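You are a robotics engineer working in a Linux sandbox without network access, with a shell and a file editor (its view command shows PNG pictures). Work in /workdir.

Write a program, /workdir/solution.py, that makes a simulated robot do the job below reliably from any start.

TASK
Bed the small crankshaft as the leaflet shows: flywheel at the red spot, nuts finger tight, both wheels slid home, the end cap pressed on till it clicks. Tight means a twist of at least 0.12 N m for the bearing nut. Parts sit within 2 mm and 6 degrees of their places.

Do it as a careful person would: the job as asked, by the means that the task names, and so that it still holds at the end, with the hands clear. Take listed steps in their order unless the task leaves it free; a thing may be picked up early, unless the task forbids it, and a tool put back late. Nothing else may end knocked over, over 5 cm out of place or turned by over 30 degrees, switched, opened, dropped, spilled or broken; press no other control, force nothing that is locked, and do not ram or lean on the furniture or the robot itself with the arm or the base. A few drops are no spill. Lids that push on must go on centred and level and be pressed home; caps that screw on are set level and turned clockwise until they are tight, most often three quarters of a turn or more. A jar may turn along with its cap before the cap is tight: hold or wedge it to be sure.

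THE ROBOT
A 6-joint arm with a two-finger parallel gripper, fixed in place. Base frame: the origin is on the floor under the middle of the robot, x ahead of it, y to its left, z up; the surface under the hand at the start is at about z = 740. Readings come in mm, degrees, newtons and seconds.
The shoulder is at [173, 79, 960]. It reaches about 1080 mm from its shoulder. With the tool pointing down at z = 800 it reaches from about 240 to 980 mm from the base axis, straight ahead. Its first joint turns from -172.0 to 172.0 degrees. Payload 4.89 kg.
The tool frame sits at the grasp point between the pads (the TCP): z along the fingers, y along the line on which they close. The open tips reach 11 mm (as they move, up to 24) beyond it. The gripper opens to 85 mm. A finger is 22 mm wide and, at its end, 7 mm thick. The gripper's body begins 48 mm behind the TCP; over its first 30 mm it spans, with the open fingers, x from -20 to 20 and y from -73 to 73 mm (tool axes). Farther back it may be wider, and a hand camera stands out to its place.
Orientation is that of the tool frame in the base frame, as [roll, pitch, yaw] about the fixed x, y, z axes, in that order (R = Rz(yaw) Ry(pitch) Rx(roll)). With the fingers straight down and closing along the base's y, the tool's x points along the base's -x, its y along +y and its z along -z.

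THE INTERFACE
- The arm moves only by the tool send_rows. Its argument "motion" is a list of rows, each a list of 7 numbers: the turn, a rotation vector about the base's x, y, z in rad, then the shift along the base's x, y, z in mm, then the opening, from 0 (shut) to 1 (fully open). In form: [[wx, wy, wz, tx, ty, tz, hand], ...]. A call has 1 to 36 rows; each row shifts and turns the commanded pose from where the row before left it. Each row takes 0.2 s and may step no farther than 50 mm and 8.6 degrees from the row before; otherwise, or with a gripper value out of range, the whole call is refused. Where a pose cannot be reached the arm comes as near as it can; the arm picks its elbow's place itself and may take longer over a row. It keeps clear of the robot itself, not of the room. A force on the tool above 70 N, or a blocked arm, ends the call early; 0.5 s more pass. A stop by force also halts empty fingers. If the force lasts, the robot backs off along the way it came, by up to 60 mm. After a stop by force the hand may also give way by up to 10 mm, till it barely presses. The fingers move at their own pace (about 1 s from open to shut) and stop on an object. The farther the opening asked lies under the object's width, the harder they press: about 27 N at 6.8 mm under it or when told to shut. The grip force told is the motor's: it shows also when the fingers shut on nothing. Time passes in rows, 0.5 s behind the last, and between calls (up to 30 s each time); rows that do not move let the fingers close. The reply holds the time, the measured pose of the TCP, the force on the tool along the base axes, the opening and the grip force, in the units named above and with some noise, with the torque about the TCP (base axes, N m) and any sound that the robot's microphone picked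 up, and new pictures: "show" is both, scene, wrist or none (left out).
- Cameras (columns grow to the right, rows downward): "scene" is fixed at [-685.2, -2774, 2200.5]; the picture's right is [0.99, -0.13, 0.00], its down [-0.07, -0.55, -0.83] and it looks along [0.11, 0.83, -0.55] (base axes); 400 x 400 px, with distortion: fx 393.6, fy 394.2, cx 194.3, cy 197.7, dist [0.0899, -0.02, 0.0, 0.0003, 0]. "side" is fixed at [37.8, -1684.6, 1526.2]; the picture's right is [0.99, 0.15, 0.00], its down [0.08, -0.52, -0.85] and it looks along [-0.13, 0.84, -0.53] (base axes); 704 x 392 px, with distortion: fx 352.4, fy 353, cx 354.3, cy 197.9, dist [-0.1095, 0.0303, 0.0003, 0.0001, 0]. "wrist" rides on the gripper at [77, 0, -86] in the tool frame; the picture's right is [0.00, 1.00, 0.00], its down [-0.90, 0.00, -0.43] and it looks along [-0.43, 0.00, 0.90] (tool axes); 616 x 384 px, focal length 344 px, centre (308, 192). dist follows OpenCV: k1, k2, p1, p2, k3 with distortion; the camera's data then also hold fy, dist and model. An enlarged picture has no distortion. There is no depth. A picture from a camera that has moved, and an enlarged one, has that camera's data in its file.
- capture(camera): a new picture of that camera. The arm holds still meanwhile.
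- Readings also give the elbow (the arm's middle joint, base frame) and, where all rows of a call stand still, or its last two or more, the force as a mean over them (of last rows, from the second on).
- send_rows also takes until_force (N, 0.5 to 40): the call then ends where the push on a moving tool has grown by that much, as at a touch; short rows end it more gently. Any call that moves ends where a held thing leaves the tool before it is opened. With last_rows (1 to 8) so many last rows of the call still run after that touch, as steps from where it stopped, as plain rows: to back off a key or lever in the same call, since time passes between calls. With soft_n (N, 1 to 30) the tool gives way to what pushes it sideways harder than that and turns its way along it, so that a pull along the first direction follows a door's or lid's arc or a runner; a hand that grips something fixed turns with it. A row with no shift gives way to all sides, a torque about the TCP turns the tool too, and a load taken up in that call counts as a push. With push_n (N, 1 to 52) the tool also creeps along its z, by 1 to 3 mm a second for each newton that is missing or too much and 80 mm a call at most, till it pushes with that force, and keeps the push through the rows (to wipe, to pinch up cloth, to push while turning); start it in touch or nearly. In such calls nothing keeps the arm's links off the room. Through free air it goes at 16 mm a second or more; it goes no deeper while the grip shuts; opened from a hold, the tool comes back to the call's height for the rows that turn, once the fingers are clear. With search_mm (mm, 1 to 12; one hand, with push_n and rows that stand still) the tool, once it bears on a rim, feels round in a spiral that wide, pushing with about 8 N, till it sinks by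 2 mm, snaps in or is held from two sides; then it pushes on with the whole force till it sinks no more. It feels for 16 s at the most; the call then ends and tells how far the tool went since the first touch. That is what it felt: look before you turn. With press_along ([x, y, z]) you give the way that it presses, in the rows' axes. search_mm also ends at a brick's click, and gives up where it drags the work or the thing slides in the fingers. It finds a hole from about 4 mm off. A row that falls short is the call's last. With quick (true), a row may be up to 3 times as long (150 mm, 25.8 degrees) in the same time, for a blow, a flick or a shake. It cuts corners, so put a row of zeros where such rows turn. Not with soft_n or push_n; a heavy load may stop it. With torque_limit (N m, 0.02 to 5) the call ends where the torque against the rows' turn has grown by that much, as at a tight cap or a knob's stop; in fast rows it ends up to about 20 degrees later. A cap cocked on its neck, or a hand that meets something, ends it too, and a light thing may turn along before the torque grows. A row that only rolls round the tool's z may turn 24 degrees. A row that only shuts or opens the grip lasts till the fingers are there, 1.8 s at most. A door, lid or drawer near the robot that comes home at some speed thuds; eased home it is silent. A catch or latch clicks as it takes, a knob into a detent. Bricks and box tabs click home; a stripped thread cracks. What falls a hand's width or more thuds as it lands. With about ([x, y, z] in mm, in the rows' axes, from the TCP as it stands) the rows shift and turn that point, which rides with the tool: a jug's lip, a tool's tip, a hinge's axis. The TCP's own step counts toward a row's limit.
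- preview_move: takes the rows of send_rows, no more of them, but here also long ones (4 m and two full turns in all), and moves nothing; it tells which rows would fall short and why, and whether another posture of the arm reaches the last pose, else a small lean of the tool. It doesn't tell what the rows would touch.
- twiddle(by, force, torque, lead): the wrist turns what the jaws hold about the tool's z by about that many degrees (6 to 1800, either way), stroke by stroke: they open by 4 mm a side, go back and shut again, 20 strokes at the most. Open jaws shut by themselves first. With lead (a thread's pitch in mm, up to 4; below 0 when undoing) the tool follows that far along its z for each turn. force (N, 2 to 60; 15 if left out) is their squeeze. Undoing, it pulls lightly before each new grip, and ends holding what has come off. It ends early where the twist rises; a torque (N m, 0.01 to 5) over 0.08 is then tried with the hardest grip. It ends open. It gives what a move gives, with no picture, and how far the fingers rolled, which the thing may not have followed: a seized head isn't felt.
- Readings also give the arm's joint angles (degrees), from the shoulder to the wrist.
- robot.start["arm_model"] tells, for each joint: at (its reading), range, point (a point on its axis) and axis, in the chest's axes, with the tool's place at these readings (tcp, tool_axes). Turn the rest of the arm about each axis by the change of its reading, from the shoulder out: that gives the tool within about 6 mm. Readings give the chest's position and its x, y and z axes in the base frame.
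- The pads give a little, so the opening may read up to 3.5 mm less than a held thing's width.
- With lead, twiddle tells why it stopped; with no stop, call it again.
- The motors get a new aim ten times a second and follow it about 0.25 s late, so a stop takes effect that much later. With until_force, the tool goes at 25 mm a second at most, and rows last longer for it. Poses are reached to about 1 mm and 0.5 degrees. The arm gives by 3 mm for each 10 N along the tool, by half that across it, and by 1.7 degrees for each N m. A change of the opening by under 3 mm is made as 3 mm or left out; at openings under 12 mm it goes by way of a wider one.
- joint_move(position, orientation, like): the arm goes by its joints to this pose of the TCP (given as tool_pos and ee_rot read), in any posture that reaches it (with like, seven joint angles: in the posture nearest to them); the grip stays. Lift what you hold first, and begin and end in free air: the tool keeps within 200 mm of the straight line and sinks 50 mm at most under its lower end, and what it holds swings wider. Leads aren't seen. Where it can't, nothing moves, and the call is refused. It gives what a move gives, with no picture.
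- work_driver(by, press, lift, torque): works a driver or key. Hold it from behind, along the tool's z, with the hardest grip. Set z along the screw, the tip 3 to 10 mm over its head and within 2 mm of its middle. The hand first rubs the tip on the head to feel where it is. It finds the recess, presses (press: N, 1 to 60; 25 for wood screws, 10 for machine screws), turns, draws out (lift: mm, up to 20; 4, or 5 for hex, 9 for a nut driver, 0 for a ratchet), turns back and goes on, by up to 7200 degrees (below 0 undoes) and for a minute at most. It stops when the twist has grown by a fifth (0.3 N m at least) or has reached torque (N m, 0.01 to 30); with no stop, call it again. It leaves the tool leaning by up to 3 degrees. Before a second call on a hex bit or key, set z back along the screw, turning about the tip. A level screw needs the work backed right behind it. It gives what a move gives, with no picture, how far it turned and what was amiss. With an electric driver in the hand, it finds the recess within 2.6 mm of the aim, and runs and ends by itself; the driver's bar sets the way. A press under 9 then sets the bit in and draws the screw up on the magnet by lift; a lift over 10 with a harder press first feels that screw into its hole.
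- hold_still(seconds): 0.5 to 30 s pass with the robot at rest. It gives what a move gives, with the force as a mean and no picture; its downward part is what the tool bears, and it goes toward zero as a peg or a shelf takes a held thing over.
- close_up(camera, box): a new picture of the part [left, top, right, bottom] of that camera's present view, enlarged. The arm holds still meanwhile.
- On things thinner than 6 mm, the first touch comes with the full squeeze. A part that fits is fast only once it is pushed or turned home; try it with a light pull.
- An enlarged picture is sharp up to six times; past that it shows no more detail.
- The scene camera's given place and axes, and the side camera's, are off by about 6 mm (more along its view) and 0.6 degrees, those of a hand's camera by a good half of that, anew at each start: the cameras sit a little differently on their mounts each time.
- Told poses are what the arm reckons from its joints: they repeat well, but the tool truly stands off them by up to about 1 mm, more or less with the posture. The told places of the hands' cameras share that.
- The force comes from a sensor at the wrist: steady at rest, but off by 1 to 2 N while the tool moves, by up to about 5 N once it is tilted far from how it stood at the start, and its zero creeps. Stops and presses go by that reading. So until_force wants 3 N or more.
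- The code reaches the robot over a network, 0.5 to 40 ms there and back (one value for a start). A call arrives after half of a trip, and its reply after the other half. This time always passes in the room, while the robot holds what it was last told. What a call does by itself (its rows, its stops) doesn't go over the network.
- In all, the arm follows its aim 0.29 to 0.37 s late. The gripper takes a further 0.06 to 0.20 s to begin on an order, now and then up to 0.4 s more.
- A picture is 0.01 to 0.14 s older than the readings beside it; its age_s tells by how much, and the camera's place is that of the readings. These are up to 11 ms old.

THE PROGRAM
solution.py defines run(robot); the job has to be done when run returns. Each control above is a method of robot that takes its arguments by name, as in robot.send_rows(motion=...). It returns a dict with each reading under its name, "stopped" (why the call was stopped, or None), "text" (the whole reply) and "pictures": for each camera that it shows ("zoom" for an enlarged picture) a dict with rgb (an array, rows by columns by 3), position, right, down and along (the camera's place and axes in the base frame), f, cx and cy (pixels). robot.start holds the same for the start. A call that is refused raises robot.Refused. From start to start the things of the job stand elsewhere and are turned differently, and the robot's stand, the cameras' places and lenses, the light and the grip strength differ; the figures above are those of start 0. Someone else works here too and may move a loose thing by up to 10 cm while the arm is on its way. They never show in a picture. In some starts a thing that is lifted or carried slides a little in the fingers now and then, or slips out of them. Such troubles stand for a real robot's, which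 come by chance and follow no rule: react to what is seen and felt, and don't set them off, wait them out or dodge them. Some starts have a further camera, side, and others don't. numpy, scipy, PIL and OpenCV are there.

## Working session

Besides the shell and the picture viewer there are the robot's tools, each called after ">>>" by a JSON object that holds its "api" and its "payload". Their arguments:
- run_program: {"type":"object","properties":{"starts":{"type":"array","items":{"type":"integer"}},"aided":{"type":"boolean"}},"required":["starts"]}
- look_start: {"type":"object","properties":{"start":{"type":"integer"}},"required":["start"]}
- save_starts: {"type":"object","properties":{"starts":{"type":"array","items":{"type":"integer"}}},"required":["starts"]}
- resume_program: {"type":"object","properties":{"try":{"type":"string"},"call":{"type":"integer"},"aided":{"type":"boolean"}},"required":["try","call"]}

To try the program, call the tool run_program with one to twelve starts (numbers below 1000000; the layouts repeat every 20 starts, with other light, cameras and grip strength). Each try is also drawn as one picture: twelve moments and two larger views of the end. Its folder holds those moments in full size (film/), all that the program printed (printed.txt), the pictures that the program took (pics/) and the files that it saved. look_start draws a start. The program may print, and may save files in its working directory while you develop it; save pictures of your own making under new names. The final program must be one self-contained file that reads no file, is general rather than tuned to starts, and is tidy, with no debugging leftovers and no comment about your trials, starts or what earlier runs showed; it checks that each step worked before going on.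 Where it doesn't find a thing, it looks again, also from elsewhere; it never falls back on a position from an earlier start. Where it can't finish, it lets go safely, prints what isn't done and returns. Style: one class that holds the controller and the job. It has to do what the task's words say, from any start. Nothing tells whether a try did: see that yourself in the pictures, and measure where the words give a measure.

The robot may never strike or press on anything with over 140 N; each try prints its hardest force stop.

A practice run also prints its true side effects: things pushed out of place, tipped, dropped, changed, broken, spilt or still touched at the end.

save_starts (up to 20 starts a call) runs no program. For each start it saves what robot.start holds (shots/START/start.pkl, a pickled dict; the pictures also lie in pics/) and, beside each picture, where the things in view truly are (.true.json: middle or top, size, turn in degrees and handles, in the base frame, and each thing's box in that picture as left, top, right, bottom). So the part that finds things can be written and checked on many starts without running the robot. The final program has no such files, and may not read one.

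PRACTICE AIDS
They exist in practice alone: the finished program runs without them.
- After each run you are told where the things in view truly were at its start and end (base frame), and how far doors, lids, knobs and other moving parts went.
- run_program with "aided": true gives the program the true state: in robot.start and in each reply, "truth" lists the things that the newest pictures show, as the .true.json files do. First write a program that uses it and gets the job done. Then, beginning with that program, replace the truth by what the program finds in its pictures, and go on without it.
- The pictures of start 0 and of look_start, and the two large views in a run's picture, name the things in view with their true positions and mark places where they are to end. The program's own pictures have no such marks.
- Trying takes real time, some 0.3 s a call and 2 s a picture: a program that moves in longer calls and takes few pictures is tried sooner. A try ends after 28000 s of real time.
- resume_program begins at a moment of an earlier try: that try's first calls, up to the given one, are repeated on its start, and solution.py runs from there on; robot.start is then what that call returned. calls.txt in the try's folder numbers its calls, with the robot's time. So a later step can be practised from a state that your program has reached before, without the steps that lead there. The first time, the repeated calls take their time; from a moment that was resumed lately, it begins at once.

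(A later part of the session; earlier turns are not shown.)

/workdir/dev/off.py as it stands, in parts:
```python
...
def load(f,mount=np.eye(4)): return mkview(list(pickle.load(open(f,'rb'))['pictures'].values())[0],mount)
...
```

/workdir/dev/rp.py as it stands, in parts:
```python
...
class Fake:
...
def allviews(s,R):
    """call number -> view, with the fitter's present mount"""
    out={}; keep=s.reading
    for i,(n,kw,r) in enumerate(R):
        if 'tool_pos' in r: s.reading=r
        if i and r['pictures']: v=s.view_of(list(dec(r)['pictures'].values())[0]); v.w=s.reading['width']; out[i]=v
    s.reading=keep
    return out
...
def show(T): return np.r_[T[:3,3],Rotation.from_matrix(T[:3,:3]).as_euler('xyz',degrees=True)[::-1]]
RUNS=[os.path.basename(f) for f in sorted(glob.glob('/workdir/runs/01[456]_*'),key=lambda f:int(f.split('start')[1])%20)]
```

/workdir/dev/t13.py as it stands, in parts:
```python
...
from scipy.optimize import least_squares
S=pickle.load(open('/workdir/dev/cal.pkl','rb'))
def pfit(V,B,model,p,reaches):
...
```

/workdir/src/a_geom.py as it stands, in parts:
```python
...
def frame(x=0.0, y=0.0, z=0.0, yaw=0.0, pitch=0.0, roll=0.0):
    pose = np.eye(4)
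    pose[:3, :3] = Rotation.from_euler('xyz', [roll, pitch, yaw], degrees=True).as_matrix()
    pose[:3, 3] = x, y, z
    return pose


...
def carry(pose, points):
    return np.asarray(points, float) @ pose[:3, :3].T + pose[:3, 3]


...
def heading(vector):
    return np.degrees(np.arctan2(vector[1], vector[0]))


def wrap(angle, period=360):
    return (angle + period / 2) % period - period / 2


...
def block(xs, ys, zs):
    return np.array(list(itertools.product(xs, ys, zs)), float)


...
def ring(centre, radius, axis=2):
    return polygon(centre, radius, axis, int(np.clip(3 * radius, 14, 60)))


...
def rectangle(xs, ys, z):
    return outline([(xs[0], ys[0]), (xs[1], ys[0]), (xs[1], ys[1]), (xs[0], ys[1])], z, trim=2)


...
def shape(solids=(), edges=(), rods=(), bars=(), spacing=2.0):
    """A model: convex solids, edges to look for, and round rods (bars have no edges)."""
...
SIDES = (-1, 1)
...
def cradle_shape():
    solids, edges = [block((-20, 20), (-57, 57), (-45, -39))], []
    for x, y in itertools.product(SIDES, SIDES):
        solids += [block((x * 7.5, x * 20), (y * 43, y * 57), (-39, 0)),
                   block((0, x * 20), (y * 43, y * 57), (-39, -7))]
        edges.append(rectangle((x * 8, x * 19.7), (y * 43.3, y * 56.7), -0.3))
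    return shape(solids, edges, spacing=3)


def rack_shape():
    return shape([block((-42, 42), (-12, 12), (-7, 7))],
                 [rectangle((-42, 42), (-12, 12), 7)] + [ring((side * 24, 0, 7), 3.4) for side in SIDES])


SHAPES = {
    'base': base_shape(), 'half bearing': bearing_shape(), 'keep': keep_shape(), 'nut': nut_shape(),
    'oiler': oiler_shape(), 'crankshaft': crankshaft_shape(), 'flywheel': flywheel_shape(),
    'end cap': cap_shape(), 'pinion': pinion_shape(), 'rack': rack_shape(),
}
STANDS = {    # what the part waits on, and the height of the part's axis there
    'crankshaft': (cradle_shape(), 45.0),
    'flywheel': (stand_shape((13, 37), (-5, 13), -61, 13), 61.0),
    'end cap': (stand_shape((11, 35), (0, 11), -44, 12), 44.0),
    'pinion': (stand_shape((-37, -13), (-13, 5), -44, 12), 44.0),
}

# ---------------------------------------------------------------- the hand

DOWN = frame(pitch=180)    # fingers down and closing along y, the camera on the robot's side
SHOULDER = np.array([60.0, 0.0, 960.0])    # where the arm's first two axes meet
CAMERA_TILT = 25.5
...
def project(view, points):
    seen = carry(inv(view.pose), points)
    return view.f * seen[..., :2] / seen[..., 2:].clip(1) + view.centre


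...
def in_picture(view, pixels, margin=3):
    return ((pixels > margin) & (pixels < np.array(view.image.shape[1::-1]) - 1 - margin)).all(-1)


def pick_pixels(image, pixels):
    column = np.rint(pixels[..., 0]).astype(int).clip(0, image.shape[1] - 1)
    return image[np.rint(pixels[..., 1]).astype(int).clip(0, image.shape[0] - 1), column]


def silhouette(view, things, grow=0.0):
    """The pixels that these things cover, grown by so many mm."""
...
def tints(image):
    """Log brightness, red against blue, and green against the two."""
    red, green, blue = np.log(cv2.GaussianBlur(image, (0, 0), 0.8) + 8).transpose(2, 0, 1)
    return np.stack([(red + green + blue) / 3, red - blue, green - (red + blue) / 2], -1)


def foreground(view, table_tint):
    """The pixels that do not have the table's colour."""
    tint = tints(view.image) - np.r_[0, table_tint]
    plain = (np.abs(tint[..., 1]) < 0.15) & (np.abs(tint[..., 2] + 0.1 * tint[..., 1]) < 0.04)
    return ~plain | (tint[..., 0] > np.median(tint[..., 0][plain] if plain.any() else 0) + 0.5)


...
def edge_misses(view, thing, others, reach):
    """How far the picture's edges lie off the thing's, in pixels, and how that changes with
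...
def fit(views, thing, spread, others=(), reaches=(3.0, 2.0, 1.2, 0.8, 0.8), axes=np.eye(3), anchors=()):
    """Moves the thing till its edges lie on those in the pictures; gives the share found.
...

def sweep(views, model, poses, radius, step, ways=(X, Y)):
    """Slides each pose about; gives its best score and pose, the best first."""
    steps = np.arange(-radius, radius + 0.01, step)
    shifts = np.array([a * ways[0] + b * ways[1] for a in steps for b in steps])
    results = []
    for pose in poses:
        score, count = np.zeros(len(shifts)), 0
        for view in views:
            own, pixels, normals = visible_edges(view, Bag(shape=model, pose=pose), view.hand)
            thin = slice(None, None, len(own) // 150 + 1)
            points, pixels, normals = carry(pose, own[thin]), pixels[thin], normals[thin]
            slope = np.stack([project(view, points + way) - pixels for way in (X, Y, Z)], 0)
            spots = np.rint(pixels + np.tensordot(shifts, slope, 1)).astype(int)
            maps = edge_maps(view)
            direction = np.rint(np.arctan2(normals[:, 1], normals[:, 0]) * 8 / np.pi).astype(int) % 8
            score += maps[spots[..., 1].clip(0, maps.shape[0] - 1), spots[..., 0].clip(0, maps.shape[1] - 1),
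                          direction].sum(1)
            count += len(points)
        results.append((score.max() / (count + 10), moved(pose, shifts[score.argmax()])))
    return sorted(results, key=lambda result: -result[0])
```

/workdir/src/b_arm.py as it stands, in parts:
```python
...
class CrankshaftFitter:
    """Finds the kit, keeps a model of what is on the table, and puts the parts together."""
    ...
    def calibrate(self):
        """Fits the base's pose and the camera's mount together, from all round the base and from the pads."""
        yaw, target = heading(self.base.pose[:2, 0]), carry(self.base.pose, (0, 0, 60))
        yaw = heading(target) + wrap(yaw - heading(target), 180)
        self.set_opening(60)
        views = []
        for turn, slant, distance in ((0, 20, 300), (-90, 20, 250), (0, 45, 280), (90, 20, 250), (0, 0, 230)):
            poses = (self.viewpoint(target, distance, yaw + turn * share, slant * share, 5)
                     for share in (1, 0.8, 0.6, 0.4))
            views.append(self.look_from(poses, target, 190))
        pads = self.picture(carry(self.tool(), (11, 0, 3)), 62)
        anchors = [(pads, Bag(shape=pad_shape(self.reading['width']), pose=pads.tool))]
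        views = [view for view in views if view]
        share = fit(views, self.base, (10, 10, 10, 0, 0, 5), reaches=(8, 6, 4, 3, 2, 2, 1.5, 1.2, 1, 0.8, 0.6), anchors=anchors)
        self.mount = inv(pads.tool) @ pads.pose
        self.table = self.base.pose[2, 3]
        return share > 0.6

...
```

View /workdir/dev/a.png

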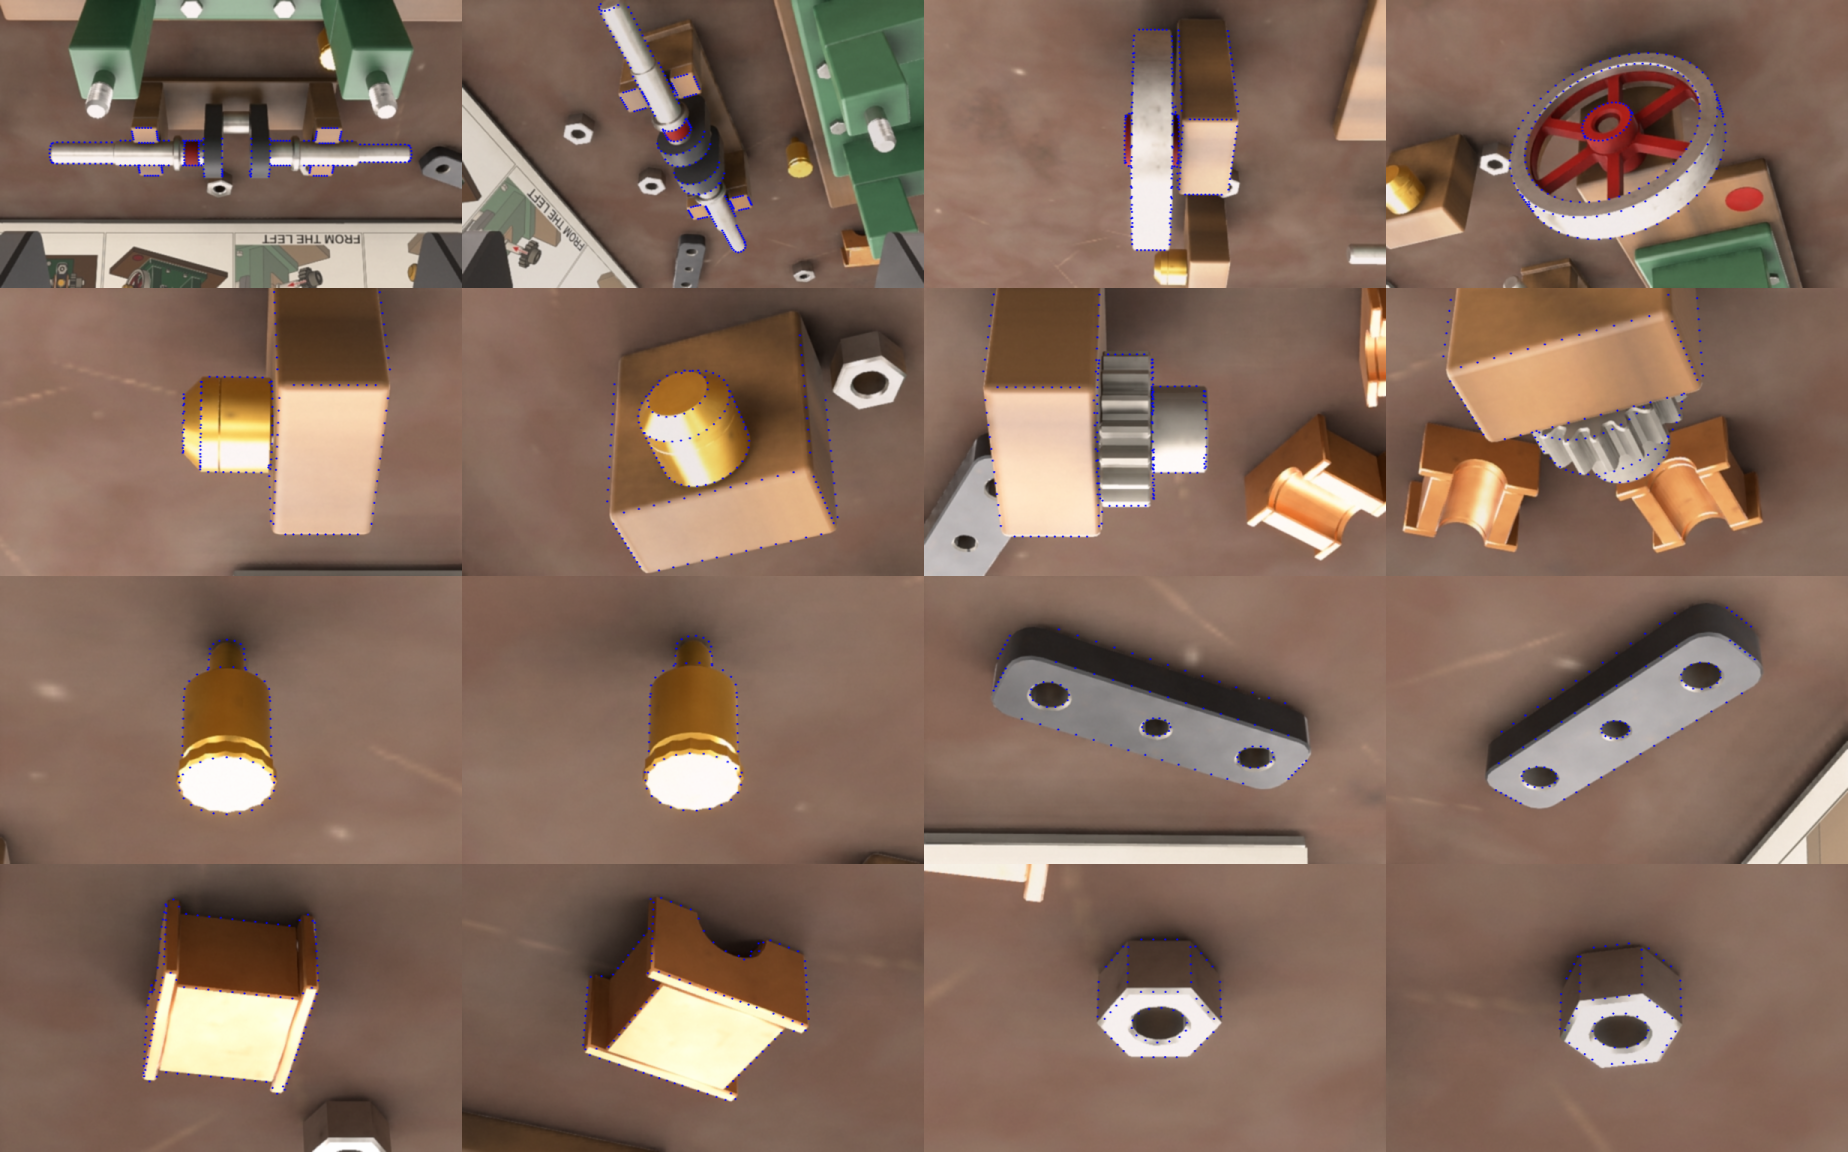

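```bash
cd /workdir; python - <<'E'
s=open('src/a_geom.py').read()
s=s.replace('''    return shape([block((-42, 42), (-12, 12), (-7, 7))],
                 [rectangle((-42, 42), (-12, 12), 7)] + [ring((side * 24, 0, 7), 3.4) for side in SIDES])
''','''    return shape([block((-45, 45), (-14, 14), (-15, 0))],
                 [rectangle((-45, 45), (-14, 14), 0)] + [ring((side * 25, 0, 0), 3.4) for side in SIDES], spacing=3)


def leaflet_shape(width):
    """A board that leans back from its front edge, which lies along y."""
    profile = [(-1, 0), (-1, 7), (148, 268), (156, 268), (195, 0)]
    return shape([np.array([(x, side * width / 2, z) for x, z in profile for side in SIDES])], spacing=5)


def pillar_shape(points, height):
    """Something unknown that covers these points of the table."""
    corners = np.vstack([points[:, :2] + (dx, dy) for dx in SIDES for dy in SIDES])
    corners = corners[ConvexHull(corners).vertices]
    return shape([np.array([(*c, z) for c in corners for z in (0, height)])], spacing=3 if height < 50 else 12)


def joined(a, b):
    return Bag(edges=np.vstack([a.edges, b.edges]), rods=a.rods + b.rods, faces=a.faces + b.faces,
               size=max(a.size, b.size))
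''')
s=s.replace("'crankshaft': (cradle_shape(), 45.0)","'crankshaft': (cradle_shape(), 44.0)")
s=s.replace("(-45, -39))], []","(-44, -38))], []").replace("(y * 43, y * 57), (-39, 0))","(y * 43, y * 57), (-38, 0.7))").replace("(-39, -7))]","(-38, -7))]").replace("(y * 43.3, y * 56.7), -0.3)","(y * 43.3, y * 56.7), 0.4)")
s=s.replace('''

# ---------------------------------------------------------------- the hand
''','''RESTS = {    # how a part can lie: its turn, the height of its middle, and the yaw after which it looks the same
    'half bearing': [(frame(), 9, 180), (frame(pitch=180), 9, 180), (frame(pitch=90), 16.5, 360),
                     (frame(roll=90), 14, 360)],
    'keep': [(frame(), 5, 180), (frame(roll=90), 11, 180)],
    'nut': [(frame(), 5.5, 60), (frame(roll=90), 8.5, 180)],
    'oiler': [(frame(), 14, 0), (frame(roll=88), 7.1, 360), (frame(roll=180), 14, 0)],
    'end cap': [(frame(), 11, 360), (frame(roll=90), 10, 0), (frame(roll=-90), 10, 0)],
    'pinion': [(frame(), 17.5, 360), (frame(roll=90), 12, 0), (frame(roll=-90), 12, 0)],
}
LOOSE = {'half bearing': 4, 'keep': 2, 'nut': 4, 'oiler': 2}


# ---------------------------------------------------------------- the hand
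''')
s=s.replace('''def sweep(views''','''def support(views, thing, others=()):
    """How many of the thing's edge points the pictures show, and how many they should."""
    sets = [edge_misses(view, thing, [*others, *view.hand], 0.8) for view in views]
    return (sum((np.abs(misses) < np.maximum(1.0, 0.45 * scales)).sum() for misses, _, scales, _ in sets),
            sum(each[3] for each in sets))


def merit(views, thing, others=()):
    found, sought = support(views, thing, others)
    return found - 1.3 * (sought - found)


def sweep(views''')
open('src/a_geom.py','w').write(s)
s=open('src/b_arm.py').read()
s=s.replace("((0, 20, 300), (-90, 20, 250), (0, 45, 280), (90, 20, 250), (0, 0, 230))","((0, 20, 300), (-90, 20, 250), (0, 45, 280), (90, 20, 250), (40, 0, 240))")
open('src/b_arm.py','w').write(s)
E
cat > src/c_map.py <<'E'

    # ---- mapping the table

    def cover(self, views):
        """A grid on the table, where it shows something not yet known, and where it is bare."""
        xs, ys = np.meshgrid(np.arange(-380, 420, 2.0), np.arange(-560, 621, 2.0), indexing='ij')
        cells = carry(self.base.pose, np.stack([xs, ys, np.full(xs.shape, 9.5)], -1))
        seen, covered = np.zeros((2, *xs.shape))
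        known = [thing for thing in self.things if thing is not self.held]
        for view in views:
            pixels = project(view, cells)
            shown = in_picture(view, pixels) & ~pick_pixels(silhouette(view, known + view.hand, 2.0), pixels)
            seen += shown
            covered += shown & pick_pixels(foreground(view, self.table_tint), pixels)
        return cells, covered > 0.6 * seen, covered < 0.4 * seen

    def patches(self, views):
        """The points of each patch of the table that is covered by something not yet known."""
        cells, covered, _ = self.cover(views)
        labels, count = ndimage.label(ndimage.binary_opening(covered, np.ones((2, 2))), np.ones((3, 3)))
        sizes = np.bincount(labels.ravel(), minlength=count + 1)
        return [cells[labels == k] for k in range(1, count + 1) if sizes[k] >= 14]

    def add(self, kind, model, pose, **more):
        self.things.append(Bag(kind=kind, shape=model, pose=pose, fitted=False, **more))
        return self.things[-1]

    def forget(self, thing):
        self.things = [other for other in self.things if other is not thing]

    def add_pillar(self, kind, points, height):
        middle = np.r_[points.mean(0)[:2], self.table]
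        return self.add(kind, pillar_shape(points - middle, height), frame(*middle))

    def map_fixtures(self, views):
        """Finds the leaflet, the room's edge, the rack, and the parts that wait on stands."""
        self.table_tint = np.median(np.vstack([tints(v.image)[:200:4, ::4, 1:].reshape(-1, 2) for v in views]), 0)
        self.map_leaflet(views)
        for patch in self.patches(views):
            if norm(np.ptp(patch, axis=0)) > 350 or norm(patch.mean(0) - self.base.pose[:3, 3]) > 520:
                for piece in np.unique(patch[:, :2] // 150, axis=0):
                    self.add_pillar('surroundings', patch[(patch[:, :2] // 150 == piece).all(1)],
                                    330 if norm(np.ptp(patch, axis=0)) > 350 else 60)
        for kind, (stand, height) in STANDS.items():
            pose = self.find_upright(views, joined(SHAPES[kind], stand), height)
            if pose is not None:
                self.add('stand', stand, pose.copy(), part=kind)
                self.add(kind, SHAPES[kind], pose, stand=self.things[-1], views=[])
        pose = self.find_upright(views, SHAPES['rack'], 15.0)
        if pose is not None:
            self.add('rack', SHAPES['rack'], pose)

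    def map_leaflet(self, views):
        for patch in self.patches(views):
            if len(patch) > 5000:
                centre, size, angle = cv2.minAreaRect(np.float32(patch[:, :2]))
                angle += 90 * (size[0] > size[1])
                angle = heading(centre - self.base.pose[:2, 3]) + wrap(angle - heading(centre - self.base.pose[:2, 3]), 180)
                local = carry(inv(frame(*centre, self.table, angle)), patch)
                front = np.percentile(local[:, 0], 0.3)
                ends = np.percentile(local[local[:, 0] < front + 16, 1], (0.3, 99.7))
                if min(size) > 80 and 300 < np.ptp(ends) < 500:
                    self.add('leaflet', leaflet_shape(np.ptp(ends) + 6),
                             frame(*centre, self.table, angle) @ frame(front, ends.mean()))

    def find_upright(self, views, model, height):
        """The pose of something that stands square to the base with its origin at that height."""
        points = np.vstack([np.zeros((0, 3)), *self.patches(views)])
        tiles, counts = np.unique(np.round(points[:, :2] / 50), axis=0, return_counts=True)
        for turn in (0, 180, 90, -90):
            guesses = []
            for x, y in 50 * tiles[counts > 15]:
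                pose = frame(x, y, self.table + height, heading(self.base.pose[:2, 0]) + turn)
                near = sorted((view for view in views if in_picture(view, project(view, pose[:3, 3]), 25)),
                              key=lambda view: norm(view.pose[:3, 3] - pose[:3, 3]))[:3]
                guesses += [(*sweep(near, model, [pose], 27, 1.5)[0], near)] if near else []
            best = None
            for _, pose, near in sorted(guesses, key=lambda guess: -guess[0])[:4]:
                thing = Bag(shape=model, pose=pose)
                share = fit(near, thing, (3, 3, 0.3, 0, 0, 1), self.things)
                if share > 0.62 and (best is None or share > best[0]):
                    best = share, thing.pose
            if best:
                return best[1]
        return None
E
cat > dev/t14.py <<'E'
from rp import *
S=pickle.load(open('/workdir/dev/cal.pkl','rb')); ims=[]
for run in RUNS[int(sys.argv[1])::2]:
    f=Fake(run); s=CrankshaftFitter(f); s.mount,B=S[run]; s.table=B[2,3]; s.base=s.add('base',SHAPES['base'],B)
    V=[v for v in allviews(s,f.R).values()][-9:]; t=time.time()
    s.map_fixtures(V); P=s.patches(V)
    print(run,round(time.time()-t),' '.join(f'{t.kind[:4]}{show(inv(B)@t.pose)[[0,1,3]].round().astype(int)}' for t in s.things[1:] if t.kind not in('stand','surroundings')),len(P),sorted(len(p) for p in P),flush=True)
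E
export OMP_NUM_THREADS=1 OPENBLAS_NUM_THREADS=1; (python dev/t14.py 0 > /tmp/o0 2>&1 & sleep 1; python dev/t14.py 1 > /tmp/o1 2>&1; wait); cat /tmp/o0 /tmp/o1 | tr -s ' '
```

```text
016_start20 4 leaf[240 1 0] cran[120 0 0] flyw[ 5 -224 0] end [ 135 -213 0] pini[130 325 1] rack[-11 330 0] 12 [66, 70, 80, 84, 85, 90, 284, 285, 303, 305, 449, 454]
015_start22 4 leaf[240 0 0] cran[120 0 0] flyw[ 5 -224 0] end [ 135 -213 0] pini[131 325 1] rack[-11 330 0] 12 [55, 78, 80, 82, 87, 89, 287, 309, 315, 324, 464, 468]
015_start24 4 leaf[248 9 0] cran[120 1 0] flyw[ 5 -224 0] end [ 135 -213 -1] pini[130 324 1] rack[ -9 330 0] 12 [54, 70, 76, 82, 83, 90, 285, 304, 314, 315, 453, 464]
015_start26 5 leaf[ 230 -113 0] cran[120 0 0] flyw[ 6 -225 0] end [ 136 -213 1] pini[129 324 1] rack[-10 329 0] 13 [68, 74, 77, 79, 92, 93, 275, 284, 299, 300, 444, 466, 660]
014_start8 4 leaf[242 -1 0] cran[120 0 0] flyw[ 5 -225 0] end [ 135 -213 -1] pini[130 324 1] rack[-10 329 0] 12 [48, 68, 75, 79, 83, 129, 280, 292, 296, 296, 423, 445]
015_start30 4 leaf[242 0 0] cran[121 0 0] flyw[ 5 -225 0] end [ 136 -213 0] pini[130 324 1] rack[-10 330 0] 12 [65, 80, 80, 82, 85, 94, 277, 283, 284, 312, 455, 470]
015_start32 4 leaf[240 39 0] cran[120 0 0] flyw[ 5 -225 0] end [ 135 -213 0] pini[130 324 1] rack[-12 330 0] 12 [54, 60, 78, 81, 83, 85, 294, 300, 301, 303, 449, 495]
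015_start34 4 leaf[237 -21 -3] cran[121 0 0] flyw[ 5 -225 0] end [ 136 -213 1] pini[130 325 1] rack[-10 330 0] 12 [62, 75, 76, 77, 78, 81, 275, 276, 299, 303, 436, 454]
016_start36 4 leaf[241 -25 2] cran[120 0 0] flyw[ 6 -225 1] end [ 136 -212 1] pini[129 324 1] rack[-11 329 0] 12 [56, 68, 69, 81, 84, 86, 282, 290, 293, 293, 441, 471]
015_start38 5 leaf[240 0 0] cran[120 0 0] flyw[ 5 -225 0] end [ 135 -213 0] pini[130 324 1] rack[-11 330 0] 12 [67, 79, 80, 86, 94, 100, 293, 294, 298, 309, 469, 476]
014_start1 4 leaf[240 -1 0] cran[120 0 0] flyw[ 5 -225 0] end [ 135 -213 0] pini[130 324 1] rack[-10 330 0] 12 [50, 73, 74, 82, 82, 84, 294, 296, 306, 329, 463, 470]
015_start23 5 leaf[236 55 -4] cran[120 -1 0] flyw[ 5 -225 0] end [ 135 -213 0] pini[130 324 1] rack[-10 330 0] 12 [59, 62, 76, 77, 79, 80, 287, 290, 293, 300, 450, 451]
015_start25 5 leaf[238 -54 0] cran[120 0 0] flyw[ 5 -225 0] end [ 135 -213 0] pini[130 324 1] rack[-11 330 0] 12 [82, 87, 91, 91, 92, 117, 293, 301, 303, 304, 479, 484]
016_start27 4 leaf[246 -92 0] cran[120 0 0] flyw[ 5 -225 0] end [ 136 -213 0] pini[130 324 1] rack[-10 330 0] 12 [65, 69, 86, 87, 91, 93, 270, 289, 310, 323, 459, 462]
016_start29 4 leaf[240 0 0] cran[120 0 0] flyw[ 6 -225 0] end [ 136 -213 0] pini[130 324 1] rack[ -9 330 0] 12 [52, 69, 83, 83, 91, 92, 293, 299, 313, 329, 470, 473]
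016_start31 4 leaf[240 0 0] cran[120 0 0] flyw[ 5 -225 0] end [ 135 -213 0] pini[130 325 1] rack[-11 330 0] 12 [55, 62, 65, 83, 85, 96, 296, 296, 297, 298, 461, 466]
016_start33 5 leaf[250 67 0] cran[120 0 0] flyw[ 5 -224 0] end [ 135 -213 -1] pini[130 325 1] rack[ -8 330 0] 12 [70, 83, 84, 89, 95, 96, 301, 304, 312, 312, 457, 461]
015_start35 4 leaf[248 -62 0] cran[121 0 0] flyw[ 6 -225 0] end [ 136 -213 1] pini[129 324 1] rack[-10 329 0] 12 [46, 69, 70, 73, 74, 85, 271, 282, 287, 294, 437, 472]
016_start37 5 leaf[232 -3 0] cran[120 0 0] flyw[ 5 -225 0] end [ 135 -213 0] pini[130 324 1] rack[ -9 330 0] 12 [56, 81, 83, 90, 93, 94, 288, 292, 322, 326, 466, 482]
015_start39 4 leaf[234 -5 0] cran[121 0 0] flyw[ 5 -225 0] end [ 136 -213 0] pini[130 325 1] rack[-10 330 0] 12 [53, 77, 79, 80, 80, 89, 272, 278, 296, 301, 454, 475]
```

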